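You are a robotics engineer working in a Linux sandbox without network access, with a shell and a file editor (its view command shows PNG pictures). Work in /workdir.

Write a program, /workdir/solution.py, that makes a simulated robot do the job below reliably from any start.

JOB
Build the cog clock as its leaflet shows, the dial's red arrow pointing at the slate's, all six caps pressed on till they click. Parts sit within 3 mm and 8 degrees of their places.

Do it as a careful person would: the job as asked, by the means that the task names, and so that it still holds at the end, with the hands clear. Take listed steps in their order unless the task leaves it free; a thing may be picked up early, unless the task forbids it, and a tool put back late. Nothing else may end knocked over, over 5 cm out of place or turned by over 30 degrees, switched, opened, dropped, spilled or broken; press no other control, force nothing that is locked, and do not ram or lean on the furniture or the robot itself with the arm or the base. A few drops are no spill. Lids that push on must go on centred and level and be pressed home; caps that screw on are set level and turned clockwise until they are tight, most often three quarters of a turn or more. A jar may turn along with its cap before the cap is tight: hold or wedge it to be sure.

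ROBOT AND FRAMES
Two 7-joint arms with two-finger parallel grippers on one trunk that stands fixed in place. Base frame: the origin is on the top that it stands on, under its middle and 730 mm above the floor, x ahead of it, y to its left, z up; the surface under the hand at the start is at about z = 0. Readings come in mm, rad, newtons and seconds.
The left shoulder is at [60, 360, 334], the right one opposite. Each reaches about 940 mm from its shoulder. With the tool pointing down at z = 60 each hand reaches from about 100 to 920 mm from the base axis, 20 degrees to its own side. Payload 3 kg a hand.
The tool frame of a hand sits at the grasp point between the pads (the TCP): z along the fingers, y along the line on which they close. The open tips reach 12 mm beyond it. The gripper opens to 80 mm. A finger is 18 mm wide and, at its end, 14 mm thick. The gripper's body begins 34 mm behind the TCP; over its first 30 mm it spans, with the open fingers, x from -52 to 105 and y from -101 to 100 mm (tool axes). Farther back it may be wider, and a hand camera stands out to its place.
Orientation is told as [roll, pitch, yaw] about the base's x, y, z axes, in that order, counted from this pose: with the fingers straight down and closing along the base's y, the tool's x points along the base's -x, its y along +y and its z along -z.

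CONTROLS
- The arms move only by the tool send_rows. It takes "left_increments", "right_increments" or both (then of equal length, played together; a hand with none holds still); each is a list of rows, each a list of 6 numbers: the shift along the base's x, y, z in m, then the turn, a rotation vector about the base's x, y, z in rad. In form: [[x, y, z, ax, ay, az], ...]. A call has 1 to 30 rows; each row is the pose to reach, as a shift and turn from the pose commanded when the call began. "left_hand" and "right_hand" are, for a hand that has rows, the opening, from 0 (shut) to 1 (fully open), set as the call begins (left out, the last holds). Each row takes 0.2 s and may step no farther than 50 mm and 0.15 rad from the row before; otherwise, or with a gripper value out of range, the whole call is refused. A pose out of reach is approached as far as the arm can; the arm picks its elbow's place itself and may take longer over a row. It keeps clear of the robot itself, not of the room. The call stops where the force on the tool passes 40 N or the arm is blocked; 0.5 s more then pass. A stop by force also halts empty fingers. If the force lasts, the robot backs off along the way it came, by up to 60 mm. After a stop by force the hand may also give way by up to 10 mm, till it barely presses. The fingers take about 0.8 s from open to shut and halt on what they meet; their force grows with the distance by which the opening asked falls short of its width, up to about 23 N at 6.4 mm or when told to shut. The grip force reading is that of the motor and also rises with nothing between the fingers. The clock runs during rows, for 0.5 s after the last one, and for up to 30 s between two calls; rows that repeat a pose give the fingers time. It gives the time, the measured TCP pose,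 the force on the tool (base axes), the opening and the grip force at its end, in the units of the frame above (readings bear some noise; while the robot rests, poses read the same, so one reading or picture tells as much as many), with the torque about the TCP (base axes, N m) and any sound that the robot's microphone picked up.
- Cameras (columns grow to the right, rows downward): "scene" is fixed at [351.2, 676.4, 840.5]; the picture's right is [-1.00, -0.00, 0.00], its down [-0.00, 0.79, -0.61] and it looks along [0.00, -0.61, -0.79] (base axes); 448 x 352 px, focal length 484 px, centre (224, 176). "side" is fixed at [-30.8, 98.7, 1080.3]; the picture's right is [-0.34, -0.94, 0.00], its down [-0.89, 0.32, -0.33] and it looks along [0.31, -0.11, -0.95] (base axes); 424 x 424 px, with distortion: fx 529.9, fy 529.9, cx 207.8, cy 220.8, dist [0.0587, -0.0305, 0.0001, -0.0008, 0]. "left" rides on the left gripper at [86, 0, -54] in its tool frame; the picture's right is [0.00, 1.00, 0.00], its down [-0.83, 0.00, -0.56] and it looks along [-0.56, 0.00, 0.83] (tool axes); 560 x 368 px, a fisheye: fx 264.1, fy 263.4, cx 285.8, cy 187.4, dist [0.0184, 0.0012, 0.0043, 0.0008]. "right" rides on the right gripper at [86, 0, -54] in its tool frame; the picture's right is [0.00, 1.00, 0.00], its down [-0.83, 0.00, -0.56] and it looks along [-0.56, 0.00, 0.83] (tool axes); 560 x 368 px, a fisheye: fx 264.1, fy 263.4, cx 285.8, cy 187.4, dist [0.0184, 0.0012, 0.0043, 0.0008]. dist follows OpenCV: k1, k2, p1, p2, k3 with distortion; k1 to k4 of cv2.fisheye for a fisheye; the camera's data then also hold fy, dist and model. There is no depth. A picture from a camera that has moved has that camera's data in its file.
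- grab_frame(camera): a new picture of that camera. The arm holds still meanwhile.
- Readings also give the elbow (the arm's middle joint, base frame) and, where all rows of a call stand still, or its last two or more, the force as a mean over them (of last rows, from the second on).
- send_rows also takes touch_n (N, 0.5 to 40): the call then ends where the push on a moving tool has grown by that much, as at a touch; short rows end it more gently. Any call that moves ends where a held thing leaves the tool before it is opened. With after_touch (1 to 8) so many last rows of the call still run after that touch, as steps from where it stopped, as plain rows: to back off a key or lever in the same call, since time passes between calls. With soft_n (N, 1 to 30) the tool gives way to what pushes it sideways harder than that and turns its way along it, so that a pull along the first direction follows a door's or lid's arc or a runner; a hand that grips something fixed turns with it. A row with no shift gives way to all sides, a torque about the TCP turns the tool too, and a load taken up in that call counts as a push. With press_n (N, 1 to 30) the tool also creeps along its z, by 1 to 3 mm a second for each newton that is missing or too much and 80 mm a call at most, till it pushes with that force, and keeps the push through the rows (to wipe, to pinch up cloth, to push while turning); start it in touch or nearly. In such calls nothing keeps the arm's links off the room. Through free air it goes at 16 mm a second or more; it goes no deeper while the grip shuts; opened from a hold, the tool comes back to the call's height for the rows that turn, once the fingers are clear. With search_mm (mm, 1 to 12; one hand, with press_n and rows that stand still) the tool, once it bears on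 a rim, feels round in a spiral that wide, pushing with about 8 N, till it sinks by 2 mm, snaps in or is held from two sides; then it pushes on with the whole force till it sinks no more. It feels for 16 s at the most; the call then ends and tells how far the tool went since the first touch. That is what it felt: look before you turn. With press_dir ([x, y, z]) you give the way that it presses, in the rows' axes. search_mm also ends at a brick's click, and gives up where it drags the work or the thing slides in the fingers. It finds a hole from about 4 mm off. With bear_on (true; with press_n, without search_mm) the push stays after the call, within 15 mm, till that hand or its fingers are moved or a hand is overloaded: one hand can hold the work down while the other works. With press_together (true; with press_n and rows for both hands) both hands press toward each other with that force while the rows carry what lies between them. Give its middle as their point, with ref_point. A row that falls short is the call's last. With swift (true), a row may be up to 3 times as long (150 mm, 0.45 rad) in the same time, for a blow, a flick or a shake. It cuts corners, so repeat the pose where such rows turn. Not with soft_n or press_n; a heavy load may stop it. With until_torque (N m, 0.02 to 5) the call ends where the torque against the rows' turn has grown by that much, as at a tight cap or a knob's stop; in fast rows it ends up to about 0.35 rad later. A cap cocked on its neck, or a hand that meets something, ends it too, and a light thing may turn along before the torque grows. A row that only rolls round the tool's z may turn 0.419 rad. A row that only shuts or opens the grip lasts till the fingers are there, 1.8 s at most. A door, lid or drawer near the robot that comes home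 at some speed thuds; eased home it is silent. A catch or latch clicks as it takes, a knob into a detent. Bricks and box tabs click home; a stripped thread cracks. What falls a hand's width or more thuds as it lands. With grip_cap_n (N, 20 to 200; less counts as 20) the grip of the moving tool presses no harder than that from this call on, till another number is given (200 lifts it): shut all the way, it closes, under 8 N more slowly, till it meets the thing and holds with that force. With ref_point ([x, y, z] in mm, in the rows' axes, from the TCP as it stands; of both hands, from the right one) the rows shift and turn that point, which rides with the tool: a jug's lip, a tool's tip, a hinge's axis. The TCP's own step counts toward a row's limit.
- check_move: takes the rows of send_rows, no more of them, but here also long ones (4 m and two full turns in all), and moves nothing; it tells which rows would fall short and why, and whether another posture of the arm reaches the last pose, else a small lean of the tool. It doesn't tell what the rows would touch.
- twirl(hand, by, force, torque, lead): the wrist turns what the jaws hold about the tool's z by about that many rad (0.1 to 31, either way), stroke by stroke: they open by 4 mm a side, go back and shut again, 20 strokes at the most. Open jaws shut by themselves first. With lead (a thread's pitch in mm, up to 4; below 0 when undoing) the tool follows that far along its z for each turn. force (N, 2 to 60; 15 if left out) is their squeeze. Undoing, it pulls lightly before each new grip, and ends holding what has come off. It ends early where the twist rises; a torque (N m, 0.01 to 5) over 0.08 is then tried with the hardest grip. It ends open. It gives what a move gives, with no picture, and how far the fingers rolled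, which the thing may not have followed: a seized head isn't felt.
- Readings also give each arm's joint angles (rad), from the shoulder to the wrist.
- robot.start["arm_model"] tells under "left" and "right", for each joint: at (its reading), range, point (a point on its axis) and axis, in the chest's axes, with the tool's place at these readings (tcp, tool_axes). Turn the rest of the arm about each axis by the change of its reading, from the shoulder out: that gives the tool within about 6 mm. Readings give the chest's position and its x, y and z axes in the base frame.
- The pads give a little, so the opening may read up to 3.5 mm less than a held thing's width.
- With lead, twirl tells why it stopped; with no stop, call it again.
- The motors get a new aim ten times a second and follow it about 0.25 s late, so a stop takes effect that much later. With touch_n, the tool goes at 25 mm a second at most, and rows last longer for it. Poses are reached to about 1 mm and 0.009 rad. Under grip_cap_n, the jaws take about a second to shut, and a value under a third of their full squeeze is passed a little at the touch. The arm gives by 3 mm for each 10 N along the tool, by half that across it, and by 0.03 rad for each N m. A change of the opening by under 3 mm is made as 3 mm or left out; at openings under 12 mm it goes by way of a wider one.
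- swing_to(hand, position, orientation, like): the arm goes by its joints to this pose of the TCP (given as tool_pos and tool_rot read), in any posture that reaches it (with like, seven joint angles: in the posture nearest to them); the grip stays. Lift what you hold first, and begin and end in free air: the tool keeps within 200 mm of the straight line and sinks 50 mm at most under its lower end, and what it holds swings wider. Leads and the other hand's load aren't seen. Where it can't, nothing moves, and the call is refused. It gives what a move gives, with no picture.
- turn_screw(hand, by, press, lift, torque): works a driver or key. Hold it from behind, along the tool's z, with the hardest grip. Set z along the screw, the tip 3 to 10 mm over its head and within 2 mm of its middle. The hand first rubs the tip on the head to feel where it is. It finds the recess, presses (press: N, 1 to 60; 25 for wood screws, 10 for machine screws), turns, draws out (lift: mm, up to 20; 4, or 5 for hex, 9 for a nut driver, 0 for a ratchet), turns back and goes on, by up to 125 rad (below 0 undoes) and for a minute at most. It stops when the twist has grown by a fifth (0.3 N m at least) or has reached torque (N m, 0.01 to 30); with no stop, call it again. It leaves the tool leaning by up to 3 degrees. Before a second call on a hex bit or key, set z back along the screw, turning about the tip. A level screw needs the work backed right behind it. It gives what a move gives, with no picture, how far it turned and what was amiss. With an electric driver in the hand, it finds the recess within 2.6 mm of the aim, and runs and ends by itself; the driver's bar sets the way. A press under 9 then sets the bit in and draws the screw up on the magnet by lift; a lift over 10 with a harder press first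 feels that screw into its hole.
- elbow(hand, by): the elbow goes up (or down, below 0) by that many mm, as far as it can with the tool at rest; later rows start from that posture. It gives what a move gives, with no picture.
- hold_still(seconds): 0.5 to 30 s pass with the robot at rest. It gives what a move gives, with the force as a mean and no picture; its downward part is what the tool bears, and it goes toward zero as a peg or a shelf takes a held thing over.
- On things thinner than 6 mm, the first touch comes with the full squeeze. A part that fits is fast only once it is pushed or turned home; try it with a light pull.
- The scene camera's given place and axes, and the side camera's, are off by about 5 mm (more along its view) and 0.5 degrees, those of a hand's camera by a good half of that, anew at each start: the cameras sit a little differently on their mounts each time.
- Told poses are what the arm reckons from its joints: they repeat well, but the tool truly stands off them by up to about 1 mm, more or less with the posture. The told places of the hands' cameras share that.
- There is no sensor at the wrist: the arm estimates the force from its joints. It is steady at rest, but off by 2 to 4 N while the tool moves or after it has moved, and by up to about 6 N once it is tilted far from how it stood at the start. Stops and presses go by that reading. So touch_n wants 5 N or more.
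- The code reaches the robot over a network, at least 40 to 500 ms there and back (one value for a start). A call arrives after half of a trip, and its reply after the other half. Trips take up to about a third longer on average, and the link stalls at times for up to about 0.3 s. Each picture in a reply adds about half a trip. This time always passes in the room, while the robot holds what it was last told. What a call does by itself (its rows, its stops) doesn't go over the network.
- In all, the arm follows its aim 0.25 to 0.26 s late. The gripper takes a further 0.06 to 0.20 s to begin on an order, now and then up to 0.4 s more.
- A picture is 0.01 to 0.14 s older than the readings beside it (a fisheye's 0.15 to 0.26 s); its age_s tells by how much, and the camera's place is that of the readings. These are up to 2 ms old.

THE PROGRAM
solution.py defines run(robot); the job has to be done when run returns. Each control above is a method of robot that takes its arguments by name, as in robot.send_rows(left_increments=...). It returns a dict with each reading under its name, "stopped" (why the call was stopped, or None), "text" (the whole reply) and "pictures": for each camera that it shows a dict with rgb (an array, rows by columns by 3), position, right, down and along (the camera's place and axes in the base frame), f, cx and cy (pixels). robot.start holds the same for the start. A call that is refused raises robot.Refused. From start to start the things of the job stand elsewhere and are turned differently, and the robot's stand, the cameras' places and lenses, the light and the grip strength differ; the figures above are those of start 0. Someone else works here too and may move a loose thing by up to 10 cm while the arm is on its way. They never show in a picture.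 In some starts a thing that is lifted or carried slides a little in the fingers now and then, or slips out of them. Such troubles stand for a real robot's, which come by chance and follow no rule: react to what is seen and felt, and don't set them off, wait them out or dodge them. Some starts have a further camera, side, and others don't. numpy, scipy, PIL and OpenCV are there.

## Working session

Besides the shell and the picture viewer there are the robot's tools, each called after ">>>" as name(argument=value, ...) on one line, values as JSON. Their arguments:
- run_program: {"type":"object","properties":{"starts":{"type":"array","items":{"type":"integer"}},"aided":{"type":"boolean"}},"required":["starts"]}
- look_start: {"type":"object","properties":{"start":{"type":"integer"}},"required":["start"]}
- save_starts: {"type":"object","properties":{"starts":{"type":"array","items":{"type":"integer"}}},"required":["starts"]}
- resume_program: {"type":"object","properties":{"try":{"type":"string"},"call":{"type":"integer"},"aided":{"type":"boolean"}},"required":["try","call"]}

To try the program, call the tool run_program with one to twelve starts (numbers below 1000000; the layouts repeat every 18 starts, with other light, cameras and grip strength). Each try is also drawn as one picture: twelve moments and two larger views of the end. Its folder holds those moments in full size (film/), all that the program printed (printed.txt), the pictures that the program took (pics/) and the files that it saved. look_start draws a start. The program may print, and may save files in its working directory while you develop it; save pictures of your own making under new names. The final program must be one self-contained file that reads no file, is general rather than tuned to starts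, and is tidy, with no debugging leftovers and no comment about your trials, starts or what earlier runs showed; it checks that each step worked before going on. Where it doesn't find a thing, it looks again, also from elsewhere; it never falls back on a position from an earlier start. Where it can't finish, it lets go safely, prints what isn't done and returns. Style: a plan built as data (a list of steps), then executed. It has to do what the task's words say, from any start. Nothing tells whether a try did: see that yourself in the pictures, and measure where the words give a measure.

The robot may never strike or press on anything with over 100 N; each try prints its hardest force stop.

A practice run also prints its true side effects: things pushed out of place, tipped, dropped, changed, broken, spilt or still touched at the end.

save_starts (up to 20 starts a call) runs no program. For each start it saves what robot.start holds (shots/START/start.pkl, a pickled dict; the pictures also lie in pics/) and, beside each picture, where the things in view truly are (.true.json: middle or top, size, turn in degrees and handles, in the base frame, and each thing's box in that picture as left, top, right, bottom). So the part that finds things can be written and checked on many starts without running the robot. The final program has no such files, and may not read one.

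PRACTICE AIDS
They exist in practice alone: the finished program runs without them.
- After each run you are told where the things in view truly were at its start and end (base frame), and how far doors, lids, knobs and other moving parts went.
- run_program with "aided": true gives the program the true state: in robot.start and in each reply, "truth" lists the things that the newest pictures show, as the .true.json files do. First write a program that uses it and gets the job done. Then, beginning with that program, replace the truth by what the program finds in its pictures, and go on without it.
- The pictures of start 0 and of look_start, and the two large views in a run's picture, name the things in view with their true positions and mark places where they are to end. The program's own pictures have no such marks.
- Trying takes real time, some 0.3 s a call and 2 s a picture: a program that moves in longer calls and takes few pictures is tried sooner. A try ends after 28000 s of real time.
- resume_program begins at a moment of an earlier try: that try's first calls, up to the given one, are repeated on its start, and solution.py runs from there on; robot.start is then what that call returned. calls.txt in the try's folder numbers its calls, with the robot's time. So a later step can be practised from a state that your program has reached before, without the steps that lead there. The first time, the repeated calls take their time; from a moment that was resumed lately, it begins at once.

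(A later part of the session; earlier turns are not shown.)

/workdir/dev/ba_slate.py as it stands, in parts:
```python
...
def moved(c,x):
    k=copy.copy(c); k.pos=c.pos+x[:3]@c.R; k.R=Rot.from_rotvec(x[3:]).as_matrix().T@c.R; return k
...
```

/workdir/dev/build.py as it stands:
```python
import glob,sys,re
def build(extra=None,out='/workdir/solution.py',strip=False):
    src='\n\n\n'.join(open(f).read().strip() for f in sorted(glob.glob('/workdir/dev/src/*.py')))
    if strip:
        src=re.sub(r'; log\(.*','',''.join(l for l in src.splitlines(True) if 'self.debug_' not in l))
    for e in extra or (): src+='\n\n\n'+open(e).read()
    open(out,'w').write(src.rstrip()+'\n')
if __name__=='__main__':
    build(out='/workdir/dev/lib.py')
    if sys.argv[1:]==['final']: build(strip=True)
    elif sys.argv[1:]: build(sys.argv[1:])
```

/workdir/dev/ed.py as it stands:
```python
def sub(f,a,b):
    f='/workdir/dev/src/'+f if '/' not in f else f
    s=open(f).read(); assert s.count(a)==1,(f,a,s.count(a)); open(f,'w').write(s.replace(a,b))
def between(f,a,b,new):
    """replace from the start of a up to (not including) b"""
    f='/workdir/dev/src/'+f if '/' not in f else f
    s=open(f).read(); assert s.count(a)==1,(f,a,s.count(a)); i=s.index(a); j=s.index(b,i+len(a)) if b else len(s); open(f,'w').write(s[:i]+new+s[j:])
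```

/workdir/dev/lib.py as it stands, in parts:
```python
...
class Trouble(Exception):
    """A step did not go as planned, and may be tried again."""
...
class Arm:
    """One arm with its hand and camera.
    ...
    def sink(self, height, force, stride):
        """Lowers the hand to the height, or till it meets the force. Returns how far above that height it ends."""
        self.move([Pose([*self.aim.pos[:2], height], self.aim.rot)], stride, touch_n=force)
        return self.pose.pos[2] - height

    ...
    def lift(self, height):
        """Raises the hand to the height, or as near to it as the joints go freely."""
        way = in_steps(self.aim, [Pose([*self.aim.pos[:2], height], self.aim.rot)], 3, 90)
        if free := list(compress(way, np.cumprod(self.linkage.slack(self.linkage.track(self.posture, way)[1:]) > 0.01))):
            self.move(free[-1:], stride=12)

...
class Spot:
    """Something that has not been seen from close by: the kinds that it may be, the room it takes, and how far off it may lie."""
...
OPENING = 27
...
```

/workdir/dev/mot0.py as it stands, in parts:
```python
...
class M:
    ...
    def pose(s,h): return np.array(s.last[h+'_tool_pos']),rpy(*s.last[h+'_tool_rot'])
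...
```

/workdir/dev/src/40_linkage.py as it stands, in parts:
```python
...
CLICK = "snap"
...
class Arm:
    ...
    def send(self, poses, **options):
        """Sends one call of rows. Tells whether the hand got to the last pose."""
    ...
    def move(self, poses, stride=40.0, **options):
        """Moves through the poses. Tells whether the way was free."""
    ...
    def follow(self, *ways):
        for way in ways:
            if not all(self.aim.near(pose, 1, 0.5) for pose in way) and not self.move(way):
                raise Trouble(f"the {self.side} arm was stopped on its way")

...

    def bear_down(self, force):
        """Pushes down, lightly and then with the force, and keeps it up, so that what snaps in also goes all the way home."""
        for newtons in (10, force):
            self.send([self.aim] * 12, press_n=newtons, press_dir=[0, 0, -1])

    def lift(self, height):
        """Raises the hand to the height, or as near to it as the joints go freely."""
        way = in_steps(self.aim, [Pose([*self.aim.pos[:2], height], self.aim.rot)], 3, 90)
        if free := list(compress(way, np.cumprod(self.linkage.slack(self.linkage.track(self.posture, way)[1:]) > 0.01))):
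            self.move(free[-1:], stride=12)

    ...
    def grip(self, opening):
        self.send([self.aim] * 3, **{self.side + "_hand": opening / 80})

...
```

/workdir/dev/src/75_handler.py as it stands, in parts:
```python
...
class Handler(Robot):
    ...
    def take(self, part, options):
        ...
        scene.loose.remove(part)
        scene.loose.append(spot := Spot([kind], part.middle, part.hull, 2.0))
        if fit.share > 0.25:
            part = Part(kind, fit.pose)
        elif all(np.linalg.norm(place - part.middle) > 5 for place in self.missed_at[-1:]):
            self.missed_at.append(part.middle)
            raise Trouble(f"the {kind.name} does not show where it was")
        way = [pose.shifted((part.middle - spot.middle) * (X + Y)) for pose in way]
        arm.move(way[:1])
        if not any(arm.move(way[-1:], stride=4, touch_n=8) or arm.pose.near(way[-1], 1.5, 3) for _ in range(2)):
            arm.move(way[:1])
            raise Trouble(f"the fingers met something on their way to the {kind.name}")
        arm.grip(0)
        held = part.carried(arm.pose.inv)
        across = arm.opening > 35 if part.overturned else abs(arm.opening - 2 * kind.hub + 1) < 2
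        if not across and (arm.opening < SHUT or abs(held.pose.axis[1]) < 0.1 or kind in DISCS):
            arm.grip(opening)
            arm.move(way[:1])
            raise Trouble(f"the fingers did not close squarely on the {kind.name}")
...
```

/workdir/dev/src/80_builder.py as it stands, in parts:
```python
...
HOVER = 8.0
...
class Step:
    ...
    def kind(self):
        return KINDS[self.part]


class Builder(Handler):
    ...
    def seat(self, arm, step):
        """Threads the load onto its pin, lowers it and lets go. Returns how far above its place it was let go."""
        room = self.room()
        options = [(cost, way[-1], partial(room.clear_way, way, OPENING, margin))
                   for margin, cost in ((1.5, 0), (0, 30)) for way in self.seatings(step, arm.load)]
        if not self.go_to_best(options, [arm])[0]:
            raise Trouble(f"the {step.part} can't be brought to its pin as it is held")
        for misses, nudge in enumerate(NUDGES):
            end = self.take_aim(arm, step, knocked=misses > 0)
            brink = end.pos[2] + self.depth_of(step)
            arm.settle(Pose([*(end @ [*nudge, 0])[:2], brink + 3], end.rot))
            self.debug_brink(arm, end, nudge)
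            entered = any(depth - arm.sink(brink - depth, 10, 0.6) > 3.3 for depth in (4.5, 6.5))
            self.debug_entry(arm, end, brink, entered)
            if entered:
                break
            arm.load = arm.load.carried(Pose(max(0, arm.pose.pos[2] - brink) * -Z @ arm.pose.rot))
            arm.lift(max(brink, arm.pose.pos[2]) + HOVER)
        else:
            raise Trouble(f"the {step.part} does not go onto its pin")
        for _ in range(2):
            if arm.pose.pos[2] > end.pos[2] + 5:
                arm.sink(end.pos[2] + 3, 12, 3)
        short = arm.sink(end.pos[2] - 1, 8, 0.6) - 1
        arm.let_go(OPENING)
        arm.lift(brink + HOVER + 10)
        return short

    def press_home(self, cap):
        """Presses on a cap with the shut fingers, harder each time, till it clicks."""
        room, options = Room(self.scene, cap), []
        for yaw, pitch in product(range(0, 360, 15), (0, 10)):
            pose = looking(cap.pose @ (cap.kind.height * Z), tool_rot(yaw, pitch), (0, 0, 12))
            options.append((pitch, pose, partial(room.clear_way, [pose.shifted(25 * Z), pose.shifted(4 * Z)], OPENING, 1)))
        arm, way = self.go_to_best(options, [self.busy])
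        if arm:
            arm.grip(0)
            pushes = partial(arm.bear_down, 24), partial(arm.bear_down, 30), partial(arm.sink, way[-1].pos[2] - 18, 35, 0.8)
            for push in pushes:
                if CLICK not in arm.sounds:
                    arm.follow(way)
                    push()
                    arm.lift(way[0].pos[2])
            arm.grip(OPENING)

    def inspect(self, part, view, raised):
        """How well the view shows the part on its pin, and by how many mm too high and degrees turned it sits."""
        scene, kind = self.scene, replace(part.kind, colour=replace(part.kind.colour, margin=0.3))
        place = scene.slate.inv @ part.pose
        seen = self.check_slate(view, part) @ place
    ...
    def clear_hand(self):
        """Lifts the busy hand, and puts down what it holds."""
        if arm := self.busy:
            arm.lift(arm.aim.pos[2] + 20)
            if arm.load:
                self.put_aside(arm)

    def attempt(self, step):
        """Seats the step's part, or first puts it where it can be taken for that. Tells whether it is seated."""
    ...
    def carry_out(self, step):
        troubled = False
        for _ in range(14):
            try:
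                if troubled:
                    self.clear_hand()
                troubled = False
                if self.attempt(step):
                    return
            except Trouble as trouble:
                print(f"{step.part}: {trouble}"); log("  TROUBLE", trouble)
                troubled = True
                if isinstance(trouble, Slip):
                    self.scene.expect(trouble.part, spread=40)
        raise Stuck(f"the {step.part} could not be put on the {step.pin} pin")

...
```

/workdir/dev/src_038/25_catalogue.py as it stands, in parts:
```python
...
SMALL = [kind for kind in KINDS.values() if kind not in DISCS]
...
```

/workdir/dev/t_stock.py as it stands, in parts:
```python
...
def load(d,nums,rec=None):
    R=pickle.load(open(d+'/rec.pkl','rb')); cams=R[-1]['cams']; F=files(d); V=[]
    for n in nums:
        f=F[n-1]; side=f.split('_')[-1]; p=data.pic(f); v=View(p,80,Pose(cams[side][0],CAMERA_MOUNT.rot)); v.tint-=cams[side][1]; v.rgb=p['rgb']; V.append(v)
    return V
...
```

```bash
cd /workdir; cat dev/src/65_grasps.py
```

```text
# ---------------------------------------------------------------- ways to hold a part

OFFSETS = (0, -13, 13, -26, 26)
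LEANS = (-34, -30, -22, -12, 0, 15, 30, 40, 46, 50, 53, 56)
PITCH_RANGE = (-33, 52)
TOPPLING, FLATTEST = 68, 78
UNSTEADY = 1000


@cache
def hub_places(kind, pitch, sideways):
    """Places between the pads for the middle of the hub, at this pitch of the tool to its axis, as (cost, place)."""
    line = np.linspace(-kind.core, kind.core, 41) @ tool_rot(0, pitch)
    places = []
    for x, z in product((-8, -6, -3, 0, 3, 6, 8) if sideways else (0,), np.arange(-3.5, 23, 1.5 if sideways else 1)):
        points = line + [x, 0, z]
        covered = (np.abs(points[:, 0]) < 8.5) & (np.abs(points[:, 2] - 3) < 9)
        length = covered.mean() * kind.height
        if length > 3.5:
            cost = 2 * max(0, 7 - length) + 0.5 * abs(x) + 0.2 * np.linalg.norm(line[covered].mean(axis=0))
            places.append((cost, np.array([x, 0, z])))
    return sorted(places, key=lambda entry: entry[0])


def approaches(part, pitches, aligned, spacing=15):
    """Spins about the part's axis, and pitches to it, for fingers that close across the hub about level.

    The given pitches count from the part's axis if aligned, else from the vertical.
    """
    down = part.pose.rot.T @ -Z
    for spin in bearing(down) + np.arange(0, 360, spacing):
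        x, y, z = turn(Z, -spin) @ down
        if abs(y) < 0.52:
            yield from ((spin, round(pitch + (not aligned) * np.degrees(np.arctan2(-x, -z))), pitch) for pitch in pitches)


def holds(room, part, spin, pitch, sideways):
    """Tool poses with the hub between the pads that are clear of the ground and of the part's brim, as (cost, pose)."""
    kind, rot = part.kind, part.pose.rot @ tool_rot(spin, pitch)
    places = hub_places(kind, pitch, sideways)
    poses = [looking(part.middle, rot, place) for _, place in places]
    fingers = np.array(finger_boxes(2 * kind.hub) + finger_boxes(OPENING))
    for (cost, _), pose, floor in zip(places, poses, room.floor_gaps(poses, hand_points(OPENING))):
        if floor > 1 and boxes_gaps(fingers, (pose.inv @ part.pose) @ kind.brim).min(initial=9) > 1.2:
            yield cost + max(0, 2.4 - floor), pose


def steady_holds(room, part, spacing):
    """For each turn of the tool: the holds from which the part can be put down steadily, as nearly upright as may be."""
    for spin, pitch, lean in approaches(part, LEANS, False, spacing):
        choices = [(cost + 0.05 * abs(lean) + set_downs(part.carried(pose.inv))[0][0], pose)
                   for cost, pose in holds(room, part, spin, pitch, sideways=True)]
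        yield [choice for choice in choices if choice[0] < UNSTEADY]


def pinches(room, part, spacing):
    """For each turn of the tool: poses from which the fingers shut on a small part anyhow, swinging it round as they may."""
    places = list(product((0, -3, 3, -6, 6), [0], (6, 8.5, 11)))
    for yaw, lean in product(range(0, 360, spacing), LEANS):
        poses = [looking(part.middle, tool_rot(yaw, lean), place) for place in places]
        cost = 0.05 * abs(lean) + 0.3 * abs(wrap(angle(poses[0].rot[:, 1], part.pose.axis), 90))
        floors = room.floor_gaps(poses, hand_points(OPENING))
        yield [(cost + 2 * abs(x) + 0.5 * z, pose) for (x, _, z), pose, floor in zip(places, poses, floors) if floor > 1]


def rim_holds(room, part, spacing):
    """For each turn of the tool: holds across the rim of an overturned wheel, best leaning far enough to right it."""
    for yaw, (cost, lean) in product(range(0, 360, spacing), [(0, -34), (5, -30), (100, 0)]):
        poses = [looking(part.pose @ (DISC / 2 * Z), tool_rot(yaw, lean), (0, 0, z)) for z in np.arange(3, 10)]
        floors = room.floor_gaps(poses, hand_points(80))
        yield [(cost + i, pose) for i, (pose, floor) in enumerate(zip(poses, floors)) if floor > 1]


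def topples(pose, part):
    """Whether a finger at this pose, sweeping the part along, would meet it so high that it falls over."""
    return np.ptp(part.hull[:, 2]) > 18 and (pose @ hand_points(0))[:, 2].min() > part.hull[:, 2].min() + 9


def strokes(room, part):
    """Level strokes with the side of the shut fingers that push a small part to where it has more room, as (cost, start, end)."""
    for yaw, side, length in product(range(0, 360, 15), (1, -1), (20, 60)):
        ahead = side * tool_rot(yaw)[:, 1]
        gain = room.space_at(part.middle + length * ahead) - room.space_at(part.middle)
        if gain > 3 and room.can_slide(part, length * ahead):
            behind = part.middle + ahead * (np.min((part.hull - part.middle) @ ahead) - 16)
            for lean in (-30, -15, 0, 25, 45):
                start = looking(behind, tool_rot(yaw, lean), (-9 * np.sin(np.radians(2 * lean)), 0, 12))
                ends = [start, start.shifted((length + 2) * ahead)]
                start, end = (pose.shifted(Z * (0.8 - room.floor_gaps(ends, hand_points(0)).min())) for pose in ends)
                overlap = part.hull[:, 2].max() - (start @ hand_points(0))[:, 2].min()
                if overlap > 1.8:
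                    yield 0.1 * length + 0.05 * abs(lean) + max(0, 8 - overlap) - 2 * gain, start, end


def opening_for(part, pose):
    """How wide the fingers have to be to come down around a rim, or a hub that may lie askew or off their middle."""
    if part.overturned:
        return round(min(2 * part.kind.reach + 11, 80))
    held = part.carried(pose.inv)
    askew = abs(held.pose.axis[1])
    width = 2 * part.kind.hub * np.sqrt(max(0, 1 - askew ** 2)) + part.kind.height * askew + 2 * abs(held.middle[1])
    return round(np.clip(width + 11, OPENING, 80))


def way_in(pose, back=30):
    return [pose.shifted(-distance * pose.axis) for distance in np.linspace(back, 0, 4)]


def grounded(load, pitch):
    """The tool at this pitch, with its load's middle over the origin, as low as it goes on level ground."""
    tool = looking(np.zeros(3), tool_rot(0, pitch), load.middle)
    return tool.shifted(Z * max(-(tool @ load.hull)[:, 2].min(), 1.5 - (tool @ hand_points(OPENING))[:, 2].min()))


def set_downs(load):
    """Ways to put a load down on level ground at the origin, as (cost, tool pose), the best first: upright, if it can be.

    An overturned wheel is stood on its rim, leaning so that it topples onto its foot.
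    """
    kind, ways = load.kind, []
    pitch = np.degrees(np.arctan2(load.pose.axis[0], -load.pose.axis[2]))
    if kind in DISCS and 100 < pitch < 155:
        ways.append((0, grounded(load, min(pitch - TOPPLING, FLATTEST))))
    tipping = np.degrees(np.arctan2(kind.hub, kind.height / 2))
    for rest, cost in (0, 0), (90, 60), (-90, 60), (180, 0 if kind.family == "spacer" else 120):
        lying, wanted = abs(rest) == 90, wrap(pitch + rest)
        lean, tool = abs(wanted - np.clip(wanted, *PITCH_RANGE)), grounded(load, np.clip(wanted, *PITCH_RANGE))
        fall = (tool @ load.middle)[2] - (kind.hub if lying else kind.height / 2)
        steady = lean < 0.65 * (90 - tipping if lying else tipping) and fall < 5
        ways.append((cost + 0.4 * lean + 3 * fall + UNSTEADY * (not steady), tool))
    return sorted(ways, key=lambda way: way[0])
```

```bash
cd /workdir; python - <<'E'
import cv2,glob,numpy as np
F=sorted((f for f in glob.glob('/workdir/runs/046_start623/pics/*.png') if '/000_' not in f),key=lambda f:int(f.split('/')[-1].split('_')[0]))
ims=[]
for n in (57,58,59,60,61,62):
    im=cv2.imread(F[n-1]); im=(255*(im/255.)**0.75).astype(np.uint8)[60:360,80:500].copy()
    cv2.putText(im,F[n-1].split('/')[-1],(4,16),0,0.5,(0,255,255),1,cv2.LINE_AA); ims.append(im)
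cv2.imwrite('/workdir/view/a.png',np.vstack([np.hstack(ims[:3]),np.hstack(ims[3:])]))
E
sed -n '470,500p' runs/046_start623/calls.txt | tr '\n' ';'
```

```text
470 623.9 s send_rows;471 624.9 s send_rows;472 625.0 s grab_frame;473 626.1 s check_move;474 627.5 s send_rows;475 628.9 s swing_to;476 629.0 s check_move;477 630.5 s send_rows;478 631.5 s send_rows;479 631.6 s grab_frame;480 632.2 s check_move;481 633.7 s send_rows;482 635.5 s swing_to;483 635.6 s check_move;484 637.1 s send_rows;485 638.1 s send_rows;486 638.2 s grab_frame;487 639.4 s check_move;488 640.9 s send_rows;489 642.7 s swing_to;490 642.8 s check_move;491 644.5 s send_rows;492 645.5 s send_rows;493 647.3 s send_rows;494 647.5 s grab_frame;495 648.6 s send_rows;496 650.6 s send_rows;497 651.8 s send_rows;498 652.9 s send_rows;499 654.1 s send_rows;500 654.5 s check_move;
```

View /workdir/view/a.png

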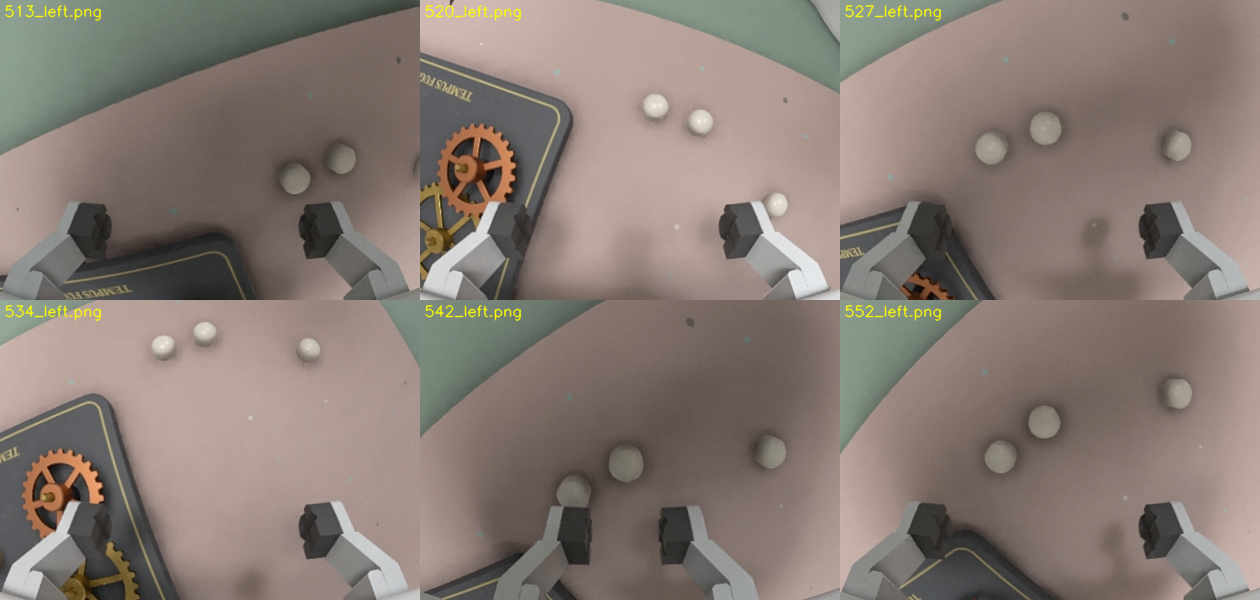

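```bash
cd /workdir; python - <<'E'
import cv2,glob,numpy as np,json
F=sorted((f for f in glob.glob('/workdir/runs/046_start489/pics/*.png') if '/000_' not in f),key=lambda f:int(f.split('/')[-1].split('_')[0]))
print(len(F))
for i,f in list(enumerate(F,1))[-62:]:
    d=json.load(open(f[:-4]+'.json')); print(i,f.split('/')[-1][:-8],[round(v) for v in d['position']],end='; ')
E
```

```text
207
146 1205_ [192, 518, 258]; 147 1210_ [430, 443, 224]; 148 1221_r [157, -122, 166]; 149 1224_r [90, -160, 139]; 150 1231_r [505, -338, 155]; 151 1238_r [496, -433, 133]; 152 1245_r [391, -159, 157]; 153 1253_r [346, -35, 159]; 154 1256_r [305, -70, 168]; 155 1263_r [362, -154, 140]; 156 1270_r [346, 43, 177]; 157 1277_r [462, 44, 178]; 158 1281_r [378, 44, 178]; 159 1288_r [249, 21, 178]; 160 1303_r [262, -66, 157]; 161 1310_r [187, -21, 135]; 162 1317_r [249, 98, 158]; 163 1324_r [359, 138, 158]; 164 1328_r [443, 138, 148]; 165 1335_r [328, 72, 148]; 166 1346_ [419, 279, 329]; 167 1352_ [419, 20, 300]; 168 1357_ [330, 60, 259]; 169 1361_ [190, 149, 330]; 170 1371_r [420, -330, 330]; 171 1377_r [418, -92, 300]; 172 1382_r [329, -101, 260]; 173 1386_r [219, -171, 320]; 174 1390_r [218, 99, 301]; 175 1395_r [214, -469, 335]; 176 1400_r [492, -376, 224]; 177 1411_ [192, 518, 258]; 178 1416_ [430, 443, 223]; 179 1421_ [419, 279, 329]; 180 1427_ [420, 20, 300]; 181 1432_ [330, 58, 260]; 182 1437_ [191, 149, 330]; 183 1447_r [420, -330, 331]; 184 1453_r [418, -92, 300]; 185 1458_r [329, -101, 260]; 186 1462_r [219, -171, 320]; 187 1466_r [220, 99, 300]; 188 1471_r [215, -470, 335]; 189 1476_r [492, -376, 224]; 190 1486_ [193, 518, 258]; 191 1491_ [431, 443, 224]; 192 1502_r [157, -122, 166]; 193 1505_r [90, -160, 139]; 194 1513_r [505, -338, 154]; 195 1520_r [495, -433, 133]; 196 1527_r [391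, -160, 158]; 197 1534_r [333, -58, 158]; 198 1541_r [305, -70, 169]; 199 1548_r [361, -155, 140]; 200 1555_r [346, 44, 177]; 201 1562_r [463, 44, 178]; 202 1566_r [378, 43, 178]; 203 1573_r [249, 20, 179]; 204 1576_r [249, 98, 157]; 205 1583_r [359, 137, 158]; 206 1586_r [443, 138, 147]; 207 1593_r [329, 71, 148]; 
```

```bash
cd /workdir; python - <<'E'
import cv2,glob,numpy as np,json
F=sorted((f for f in glob.glob('/workdir/runs/046_start489/pics/*.png') if '/000_' not in f),key=lambda f:int(f.split('/')[-1].split('_')[0]))
for i,f in list(enumerate(F,1))[112:137]:
    d=json.load(open(f[:-4]+'.json')); print(i,f.split('/')[-1][:-8],[round(v) for v in d['position']],end='; ')
E
```

```text
113 996_r [132, -149, 139]; 114 998_r [132, -149, 139]; 115 1012_ [61, -177, 128]; 116 1021_ [348, 45, 201]; 117 1033_ [350, 43, 204]; 118 1041_ [420, -54, 195]; 119 1047_ [437, -50, 166]; 120 1052_ [421, -56, 196]; 121 1059_ [304, -55, 196]; 122 1065_ [420, 280, 330]; 123 1071_ [419, 19, 299]; 124 1076_ [330, 59, 260]; 125 1080_ [190, 150, 329]; 126 1090_r [419, -331, 330]; 127 1096_r [418, -92, 300]; 128 1102_r [329, -101, 260]; 129 1106_r [219, -172, 320]; 130 1110_r [220, 99, 300]; 131 1115_r [214, -468, 336]; 132 1120_r [492, -376, 224]; 133 1130_ [193, 518, 258]; 134 1135_ [430, 444, 224]; 135 1140_ [419, 279, 330]; 136 1146_ [419, 18, 300]; 137 1151_ [330, 59, 259]; 
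```

```bash
cd /workdir; python - <<'E'
import cv2,glob,numpy as np
F=sorted((f for f in glob.glob('/workdir/runs/046_start489/pics/*.png') if '/000_' not in f),key=lambda f:int(f.split('/')[-1].split('_')[0]))
ims=[]
for n in (115,116,117,118,119,120,121,158):
    im=cv2.imread(F[n-1]); im=(255*(im/255.)**0.75).astype(np.uint8)[130:330,186:386]; im=cv2.resize(im,None,fx=1.8,fy=1.8,interpolation=cv2.INTER_CUBIC)
    cv2.putText(im,F[n-1].split('/')[-1],(4,16),0,0.5,(0,255,255),1,cv2.LINE_AA); ims.append(im)
cv2.imwrite('/workdir/view/a.png',np.vstack([np.hstack(ims[:4]),np.hstack(ims[4:])]))
E
awk '$1>=975 && $1<=1030' runs/046_start489/calls.txt | grep -v check_move | sed 's/send_rows//' | tr '\n' ';'
```

```text
975 1276.5 s swing_to;977 1277.8 s ;978 1278.9 s ;979 1280.7 s ;980 1280.8 s grab_frame;981 1282.6 s ;983 1284.5 s ;984 1286.0 s ;985 1287.8 s ;986 1287.9 s grab_frame;987 1289.3 s ;989 1290.9 s ;990 1292.8 s ;991 1292.9 s grab_frame;993 1294.6 s ;994 1301.5 s swing_to;996 1302.8 s ;997 1303.9 s ;998 1304.0 s grab_frame;1000 1307.0 s ;1001 1309.7 s swing_to;1003 1311.0 s ;1004 1311.2 s grab_frame;1006 1312.5 s ;1007 1314.5 s swing_to;1009 1315.8 s ;1010 1315.9 s grab_frame;1012 1318.0 s ;1013 1320.1 s swing_to;1015 1320.4 s grab_frame;1017 1322.3 s swing_to;1019 1322.6 s grab_frame;1021 1325.0 s swing_to;1023 1326.9 s swing_to;1024 1328.7 s swing_to;1026 1330.6 s swing_to;1028 1332.0 s ;1029 1332.1 s grab_frame;
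```

View /workdir/view/a.png

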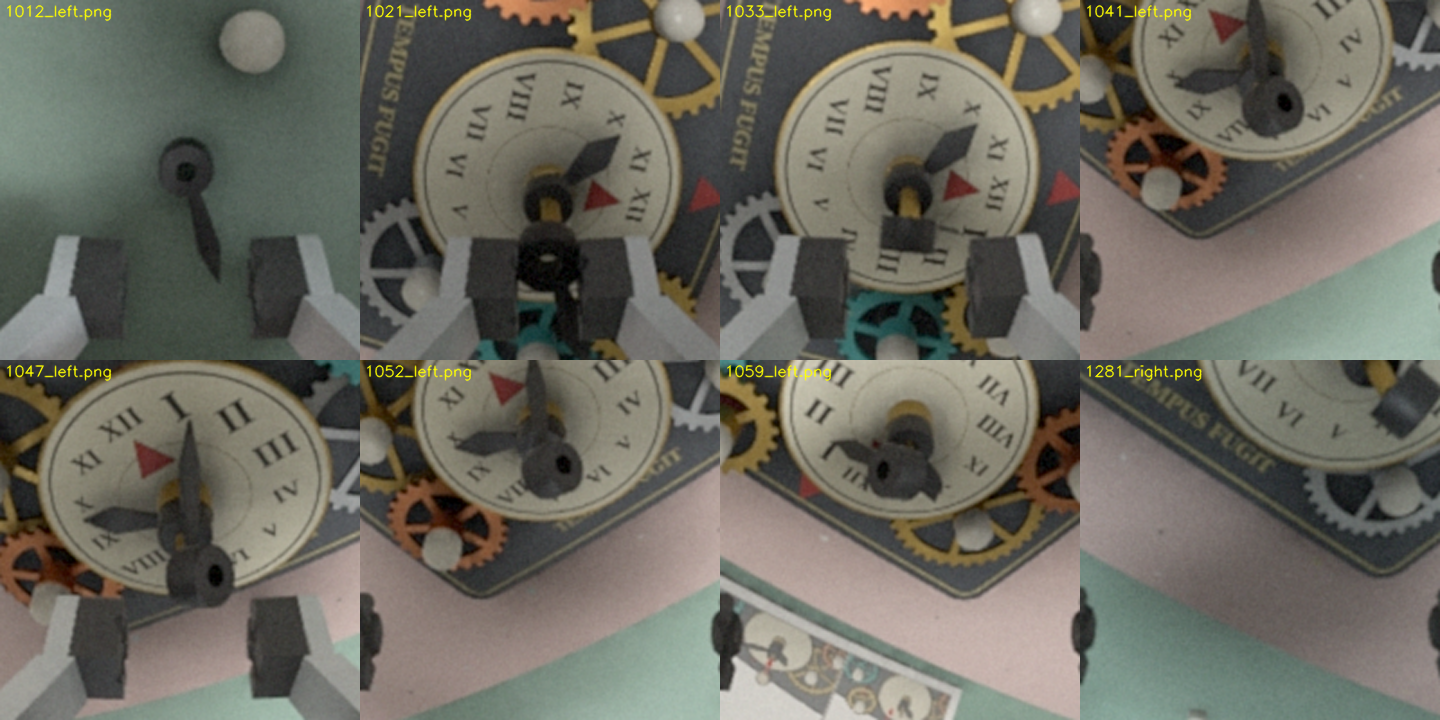

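```bash
cd /workdir; awk '$1>=950 && $1<=973' runs/046_start489/calls.txt | sed 's/send_rows//' | tr '\n' ';'; echo; grep -n -A9 "^PINS" dev/src/25_catalogue.py | cut -c1-140; python - <<'E'
import glob,re,collections,numpy as np
S=collections.defaultdict(list); D=collections.defaultdict(list)
for f in glob.glob('/workdir/runs/0[34]*/log.txt'):
    for l in open(f):
        w=l.split()
        if w[0]=='STEP': k=' '.join(w[2:-4]).split()[0]; k='cap' if k=='cap' else ' '.join(w[2:4])
        if w[0]=='seated': S[k].append(float(w[2]))
        if w[0]=='entry' and w[2]=='True': D[k].append(float(w[-2]))
for k,v in S.items(): print(k,len(v),'short max',sorted(v)[-5:],'entry min',sorted(D[k])[:4])
E
```

```text
950 1236.0 s ;951 1237.3 s ;952 1237.4 s grab_frame;953 1238.5 s ;954 1241.0 s ;955 1242.4 s ;956 1243.8 s ;957 1246.1 s ;958 1246.3 s check_move;959 1251.3 s ;960 1252.3 s ;961 1252.5 s grab_frame;962 1253.8 s ;963 1254.8 s ;964 1255.8 s ;965 1259.3 s ;966 1261.7 s ;967 1263.1 s ;968 1264.1 s ;969 1266.6 s ;970 1268.5 s ;971 1269.9 s ;972 1270.0 s grab_frame;973 1270.8 s check_move;
121:PINS = {"centre": (0, 0, 68), "lower right": (62, -34, 20), "upper left": (-64, 30, 20),
122-        "right": (78, 17, 30), "left": (-76, -24, 30), "upper right": (50, 52, 40)}
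123-
124-
125-def rounded(half, radius):
126-    corner = circle(radius, 16)
127-    return np.vstack([corner[np.arange(4 * k, 4 * k + 5) % 16] + (np.array(half) - radius) * sign
128-                      for k, sign in enumerate([(1, 1), (-1, 1), (-1, -1), (1, -1)])])
129-
130-Traceback (most recent call last):
  File "<stdin>", line 6, in <module>
IndexError: list index out of range
```

```bash
cd /workdir; python - <<'E'
import glob,re,collections,numpy as np
S=collections.defaultdict(list); D=collections.defaultdict(list)
for f in glob.glob('/workdir/runs/0[34]*/log.txt'):
    for l in open(f):
        w=l.split() or ['']
        if w[0]=='STEP': k='cap' if w[2]=='cap' else ' '.join(w[2:4])
        if w[0]=='seated': S[k].append(float(w[2]))
        if w[0]=='entry' and w[2]=='True': D[k].append(float(w[-2]))
for k,v in S.items(): print(k,len(v),'short max',sorted(v)[-5:],'entry min',sorted(D[k])[:4])
E
cat > dev/x_cap.py <<'E'


def run(robot):
    def show(tag):
        t = robot.grab_frame(camera="left").get("truth") or []
        print(tag, arm.pose.pos.round(1), [(x["centre"], x.get("tilt"), x.get("foot_top_z")) for x in t if "minute" in x["name"]])
    arm = Arm(robot, "left")
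    print(arm.pose.rot.round(2).tolist(), arm.opening, robot.start["left_contact_force"], robot.start["stopped"])
    show("at")
    z = arm.pose.pos[2]
    print(arm.sink(z - 7.5, 10, 0.6), arm.pose.pos.round(1)); show("sunk")
    print(arm.sink(z - 9.5, 10, 0.6), arm.pose.pos.round(1)); show("sunk")
    for _ in range(2):
        print(arm.sink(z - 17, 12, 3)); show("on")
    print(arm.sink(z - 21, 8, 0.6)); show("on")
    arm.lift(z + 5); show("up")
E
python dev/build.py dev/x_cap.py
```

```text
big steel 34 short max [0.4, 0.5, 0.5, 0.6, 0.9] entry min [3.3, 3.4, 3.7, 3.8]
big brass 34 short max [0.5, 0.6, 0.7, 0.7, 0.8] entry min [3.3, 3.5, 3.7, 3.8]
tall spacer 34 short max [0.3, 0.3, 0.4, 0.6, 1.2] entry min [3.4, 3.7, 3.8, 3.8]
middle spacer 34 short max [0.5, 0.5, 0.6, 0.8, 30.0] entry min [3.4, 3.5, 3.5, 3.5]
short spacer 69 short max [20.3, 20.8, 21.0, 21.5, 22.9] entry min [3.3, 3.3, 3.3, 3.4]
teal wheel 33 short max [-0.0, 0.1, 0.2, 0.2, 0.2] entry min [3.4, 3.8, 4.0, 4.0]
copper wheel 33 short max [0.2, 0.2, 0.2, 0.3, 1.2] entry min [3.4, 3.4, 3.6, 3.6]
small brass 33 short max [0.3, 0.4, 0.5, 0.5, 1.1] entry min [3.4, 3.4, 3.4, 3.6]
cap 194 short max [2.7, 3.0, 3.1, 4.2, 4.4] entry min [3.4, 3.4, 3.4, 3.4]
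dial centre 32 short max [1.0, 1.2, 1.2, 1.4, 29.8] entry min [3.3, 3.4, 3.5, 3.7]
hour hand 31 short max [0.5, 0.5, 1.1, 2.2, 17.2] entry min [3.3, 3.3, 3.3, 3.6]
minute hand 31 short max [0.4, 0.4, 0.4, 0.6, 0.6] entry min [3.4, 3.7, 3.7, 3.7]
```

>>> resume_program(try="046_start489", call=964, aided=true)

```text
start 489: the program ran to its end; ended at 1269 s after 13 calls; force stops 0; side effects: clock minute is still touched; picture: runs/047_start489/film.png
truly, at the start (base frame, mm): slate plaque middle [365.0, 0.0, 52.0], turned -90.0 degrees; big brass wheel middle [515.0, 280.0, 18.0], turned 162.0 degrees; copper wheel middle [362.0, 295.0, 18.0], turned -66.0 degrees; short spacer middle [218.0, 334.0, 17.0], turned 16.0 degrees; big steel wheel middle [511.0, -363.0, 18.0], turned -135.0 degrees; teal wheel middle [385.0, -180.0, 18.0], turned 108.0 degrees; short spacer middle [131.0, 146.0, 5.0], turned 149.0 degrees; small brass wheel middle [389.0, 175.0, 18.0], turned 67.0 degrees; middle spacer middle [305.0, 397.0, 10.0], turned 113.0 degrees; tall spacer middle [177.0, 349.0, 15.0], turned -161.0 degrees; clock dial middle [327.0, -335.0, 18.0], turned -95.0 degrees; hour hand middle [230.0, -52.0, 17.0], turned 40.0 degrees; minute hand middle [110.0, -151.0, 5.0], turned -53.0 degrees; pearl cap middle [237.0, 165.0, 18.0], turned -90.0 degrees; pearl cap middle [209.0, -200.0, 18.0], turned 5.0 degrees; pearl cap middle [253.0, 202.0, 18.0], turned 15.0 degrees
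truly, at the end (base frame, mm): slate plaque middle [363.0, -3.0, 52.0], turned -90.0 degrees; big brass wheel middle [394.0, 60.0, 30.0], turned -150.0 degrees; copper wheel middle [340.0, 72.0, 40.0], turned -89.0 degrees; short spacer middle [380.0, -82.0, 29.0], turned -57.0 degrees; big steel wheel middle [329.0, -66.0, 30.0], turned -161.0 degrees; teal wheel middle [380.0, -82.0, 40.0], turned 179.0 degrees; short spacer middle [339.0, 72.0, 29.0], turned -106.0 degrees; small brass wheel middle [415.0, -53.0, 50.0], turned 28.0 degrees; middle spacer middle [416.0, -53.0, 34.0], turned 118.0 degrees; tall spacer middle [363.0, -4.0, 39.0], turned -167.0 degrees; clock dial middle [363.0, -4.0, 60.0], turned -89.0 degrees; hour hand middle [369.0, 5.0, 71.0], turned -33.0 degrees; minute hand middle [372.0, -14.0, 96.0], turned -153.0 degrees; pearl cap middle [393.0, 61.0, 42.0], turned -64.0 degrees; pearl cap middle [329.0, -65.0, 42.0], turned 7.0 degrees; pearl cap middle [339.0, 73.0, 52.0], turned 1.0 degrees
[[-0.23, 0.97, -0.11], [0.88, 0.26, 0.4], [0.42, -0.01, -0.91]] 13.4 [-1.1, -1.7, -0.4] None
at [365.   -9.9 111.4] [([372.0, -20.0, 99.0], 0, [95.0, 104.0])]
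2.799999999999997 [365.2 -10.7 106.7]
sunk [365.2 -10.7 106.7] [([373.0, -20.0, 92.0], 13, [82.0, 102.0])]
0.5 [365.6 -11.7 102.4]
sunk [365.6 -11.7 102.4] [([373.0, -16.0, 81.0], 46, [59.0, 102.0])]
5.799999999999997
on [365.7 -12.7 100.2] [([373.0, -14.0, 80.0], 56, [56.0, 103.0])]
4.099999999999994
on [365.8 -12.5  98.5] [([373.0, -14.0, 78.0], 56, [55.0, 102.0])]
8.0
on [365.8 -12.6  98.4] [([373.0, -14.0, 78.0], 57, [55.0, 102.0])]
up [365.7 -12.7 116.6] [([372.0, -14.0, 96.0], 56, [73.0, 120.0])]
```

```bash
cd /workdir; python - <<'E'
import glob,re
for f in sorted(glob.glob('/workdir/runs/0[34]*/log.txt')):
    L=open(f).read().split('\n')
    for i,l in enumerate(L):
        w=l.split() or ['']
        if w[0]=='STEP': k=' '.join(w[2:4])
        if w[0]=='seated' and float(w[2])>5:
            j=max(j for j in range(i) if L[j].startswith('  load'))
            out=[]
            for m in L[j:i+7]:
                v=m.split() or ['']
                if v[0]=='STEP': out.append('NEXT'); break
                if v[0]=='#': out.append('#'+re.search(r"\{(.*?)\}",m).group(1)[-3:]+' z'+re.search(r", ([\d.]+)\] F",m).group(1) if ' F ' in m else '')
                if v[0]=='entry': out.append(f'entry {v[2]} {v[4]}{v[5]} d{v[-2]}')
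                if v[0]=='seated': out.append('short '+v[2])
                if v[0]=='confirm': out.append(f'conf {v[3]} {v[6]}')
                if v[0]=='TROUBLE': out.append(m.strip()[8:50]); break
            print(f.split('/')[-2],k,'|',' | '.join(out))
E
```

```text
031_start15 short spacer | entry True 0[-0.1, d5.8 | # 12 z61.0 | # 12 z60.8 | #: 8 z60.9 | short 21.5 | conf sh0.36 0.8] | NEXT
031_start16 short spacer | entry True 0[-0.5, d3.3 | # 12 z61.0 | # 12 z60.7 | #: 8 z60.7 | short 21.0 | conf sh0.61 -0.5] | NEXT
031_start17 short spacer | entry True -1[-1.1, d3.8 | # 12 z63.3 | # 12 z63.0 | #: 8 z63.0 | short 22.9 | conf sh0.31 18.2] | conf sh0.34 21.8] | the short spacer does not sit right
031_start17 short spacer | entry True 0[-0.2, d5.2 | # 12 z59.6 | # 12 z58.8 | #: 8 z58.8 | short 20.3 | conf sh0.49 0.1] | NEXT
035_start17 middle spacer | entry True -1[-0.8, d8.5 | # 12 z71.5 | # 12 z71.5 | #: 8 z71.5 | short 30.0 | conf sh0.71 -0.7] | NEXT
038_start276 dial centre | entry True (0,0) d4.9 | # 12 z100.6 | # 12 z100.3 | #: 8 z100.2 | short 29.8 | conf sh0.77 -0.3] | NEXT
038_start298 hour hand | entry True (0,0) d3.3 | # 12 z99.9 | # 12 z99.6 | #: 8 z99.7 | short 17.2 | conf sh0.47 1.3] | NEXT
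044_start318 short spacer | entry True (0,0) d7.3 | # 12 z60.4 | # 12 z59.2 | #: 8 z59.3 | short 20.8 | conf sh0.50 0.1] | NEXT
```

```bash
cd /workdir; python - <<'E'
import glob,json
for r in ('585','644'):
    L=[l.split() for l in open(f'runs/046_start{r}/calls.txt')]; print(r,set(len(l) for l in L))
    d=[(int(b[0]),round(float(b[1])-float(a[1]),1),b[3]) for a,b in zip(L,L[1:])]
    for i in range(len(d)-3):
        if all(x[2]=='send_rows' for x in d[i-2:i+3]) and d[i-3][2] in('send_rows','check_move') and 2.85<d[i][1]<3.5 and any(x[2]=='check_move' for x in d[i-5:i]) and not 2.85<d[i-1][1]<3.5: print('  ',d[i][0],[x[1] for x in d[i-2:i+5]])
E
```

```text
585 {4}
   555 [1.7, 1.2, 3.1, 3.1, 1.4, 1.7, 0.4]
   609 [1.7, 1.2, 3.1, 3.0, 1.5, 1.2, 3.1]
   666 [1.5, 1.2, 3.1, 3.0, 1.5, 1.7, 0.4]
   741 [1.7, 1.2, 3.1, 3.0, 1.5, 1.7, 0.4]
   1062 [1.6, 1.3, 3.0, 3.1, 1.4, 1.7, 0.4]
   1192 [5.7, 1.0, 3.1, 1.8, 1.9, 0.4, 2.0]
   1309 [1.6, 1.1, 3.2, 1.4, 1.7, 0.4, 1.6]
   1354 [1.6, 1.4, 3.0, 1.2, 1.5, 1.6, 1.3]
644 {4}
   257 [2.1, 1.1, 3.0, 2.0, 1.7, 0.4, 1.7]
   458 [1.1, 1.1, 3.3, 1.7, 1.7, 0.4, 1.7]
   695 [1.7, 1.3, 3.1, 3.1, 1.5, 1.7, 0.5]
   742 [1.5, 1.3, 3.1, 3.1, 1.5, 1.7, 0.5]
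   791 [1.6, 1.3, 3.2, 3.1, 1.5, 1.5, 0.5]
   842 [1.7, 1.4, 3.1, 1.1, 1.5, 1.8, 0.4]
   896 [1.7, 1.3, 3.1, 3.1, 1.5, 1.7, 0.6]
   960 [3.9, 1.1, 3.1, 1.7, 1.9, 0.5, 1.5]
   1092 [1.5, 1.3, 3.1, 3.1, 1.6, 1.7, 1.3]
```

```bash
cd /workdir; cp -r dev/src dev/src_046; cat > /tmp/e.py <<'E'
from ed import *
between('40_linkage.py','    def bear_down(self, force):','    def lift(self, height):','''    def bear_down(self, force):
        """Pushes down with the force and keeps the push up, so that what snaps in also goes all the way home."""
        self.send([self.aim] * 10, press_n=force, press_dir=[0, 0, -1])

''')
between('80_builder.py','''            pushes = partial(arm.bear_down, 24)''','''            arm.grip(OPENING)

    def inspect''','''            arm.follow(way)
            for force in range(10, 31, 4):
                if CLICK not in arm.sounds:
                    arm.bear_down(force)
            arm.lift(way[0].pos[2])
            if CLICK not in arm.sounds:
                arm.sink(way[-1].pos[2] - 18, 35, 0.8)
                arm.lift(way[0].pos[2])
''')
sub('80_builder.py','''        short = arm.sink(end.pos[2] - 1, 8, 0.6) - 1
''','''        short = arm.sink(end.pos[2] - 1, 8, 0.6) - 1
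        if short > (5 if step.kind.family == "cap" else 3):
            arm.lift(brink + 2 * step.kind.reach + HOVER)
            raise Trouble(f"the {step.part} has jammed or tipped on its pin")
''')
sub('75_handler.py','''            arm.move(way[:1])
            raise Trouble(f"the fingers met something on their way to the {kind.name}")
''','''            tips = arm.pose @ np.array([[0, side * (opening / 2 + 7), 12] for side in (-1, 1)])
            scene.loose += [Spot(SMALL, tip - 6 * Z, tip - np.outer((0, 6), Z), 0.1, 14) for tip in tips]
            arm.move(way[:1])
            raise Trouble(f"the fingers met something on their way to the {kind.name}")
''')
sub('80_builder.py','''        troubled = False
        for _ in range(14):
            try:
                if troubled:
                    self.clear_hand()
                troubled = False
                if self.attempt(step):
                    return
            except Trouble as trouble:
                print(f"{step.part}: {trouble}"); log("  TROUBLE", trouble)
                troubled = True
                if isinstance(trouble, Slip):
''','''        """Tries till the step is done. When troubles mount, the table is surveyed anew, as things may have been moved."""
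        troubled, troubles = False, 0
        for _ in range(20):
            try:
                if troubled:
                    self.clear_hand()
                troubled = False
                if self.attempt(step):
                    return
            except Trouble as trouble:
                print(f"{step.part}: {trouble}"); log("  TROUBLE", trouble)
                troubled, troubles = True, troubles + 1
                if self.scene and troubles % 4 == 0:
                    self.scene.stale = True
                if isinstance(trouble, Slip):
''')
E
PYTHONPATH=/workdir/dev python /tmp/e.py; cat > dev/x_cap.py <<'E'


def run(robot):
    arm = Arm(robot, "left")
    for force in range(10, 31, 4):
        if CLICK not in arm.sounds:
            arm.bear_down(force); print(force, arm.pose.pos.round(1), arm.sounds)
    arm.lift(87)
E
python dev/build.py dev/x_cap.py; grep -n "reach" dev/src/25_catalogue.py | head -4; sed -n '/def finger_boxes/,/^$/p' dev/src/*.py
```

```text
57:    def reach(self):
def finger_boxes(opening):
    pieces = [([-9, 0, -6], [9, 14, 12]), ([-9, 5, -14], [9, 21, -6]),
              ([-10, 9, -22], [10, 26, -14]), ([-10.5, 3, -34], [10.5, 26.5, -22])]
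    return [box for low, high in pieces for box in mirrored_boxes(low, high, opening)]
```

>>> resume_program(try="038_start375", call=560)

```text
start 375: the program ran to its end; ended at 805 s after 4 calls; force stops 0; side effects: none; picture: runs/048_start375/film.png
truly, at the start (base frame, mm): slate plaque middle [375.0, 34.0, 52.0], turned -172.0 degrees; big brass wheel middle [450.0, 310.0, 18.0], turned -90.0 degrees; copper wheel middle [485.0, 209.0, 18.0], turned -29.0 degrees; short spacer middle [206.0, 217.0, 17.0], turned 42.0 degrees; big steel wheel middle [476.0, -333.0, 18.0], turned -107.0 degrees; teal wheel middle [442.0, -197.0, 18.0], turned 170.0 degrees; short spacer middle [282.0, 384.0, 8.0], turned -179.0 degrees; small brass wheel middle [363.0, 234.0, 18.0], turned 143.0 degrees; middle spacer middle [244.0, 303.0, 22.0], turned -13.0 degrees; tall spacer middle [287.0, 229.0, 27.0], turned 86.0 degrees; clock dial middle [335.0, -292.0, 18.0], turned -90.0 degrees; hour hand middle [195.0, -309.0, 17.0], turned 113.0 degrees; minute hand middle [98.0, -118.0, 5.0], turned 149.0 degrees; pearl cap middle [200.0, 152.0, 18.0], turned 175.0 degrees; pearl cap middle [197.0, -175.0, 18.0], turned -68.0 degrees; pearl cap middle [254.0, 245.0, 18.0], turned 73.0 degrees
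truly, at the end (base frame, mm): slate plaque middle [375.0, 33.0, 52.0], turned -172.0 degrees; big brass wheel middle [443.0, 12.0, 30.0], turned -53.0 degrees; copper wheel middle [448.0, 67.0, 40.0], turned -28.0 degrees; short spacer middle [448.0, 67.0, 29.0], turned 153.0 degrees; big steel wheel middle [309.0, 59.0, 30.0], turned -173.0 degrees; teal wheel middle [300.0, 6.0, 40.0], turned -174.0 degrees; short spacer middle [300.0, 6.0, 29.0], turned 32.0 degrees; small brass wheel middle [333.0, -25.0, 50.0], turned -173.0 degrees; tall spacer middle [376.0, 33.0, 39.0], turned 86.0 degrees; clock dial middle [335.0, -292.0, 18.0], turned -90.0 degrees; hour hand middle [195.0, -309.0, 17.0], turned 113.0 degrees; minute hand middle [98.0, -118.0, 5.0], turned 149.0 degrees; pearl cap middle [200.0, 152.0, 18.0], turned 175.0 degrees; pearl cap middle [197.0, -175.0, 18.0], turned -68.0 degrees; pearl cap middle [443.0, 12.0, 42.0], turned 81.0 degrees; pearl cap middle [309.0, 59.0, 42.0], turned -34.0 degrees
10 [443.9  10.9  61.4] 
14 [444.2  10.6  61. ] 
18 [444.1  10.7  60.5] : snap
```

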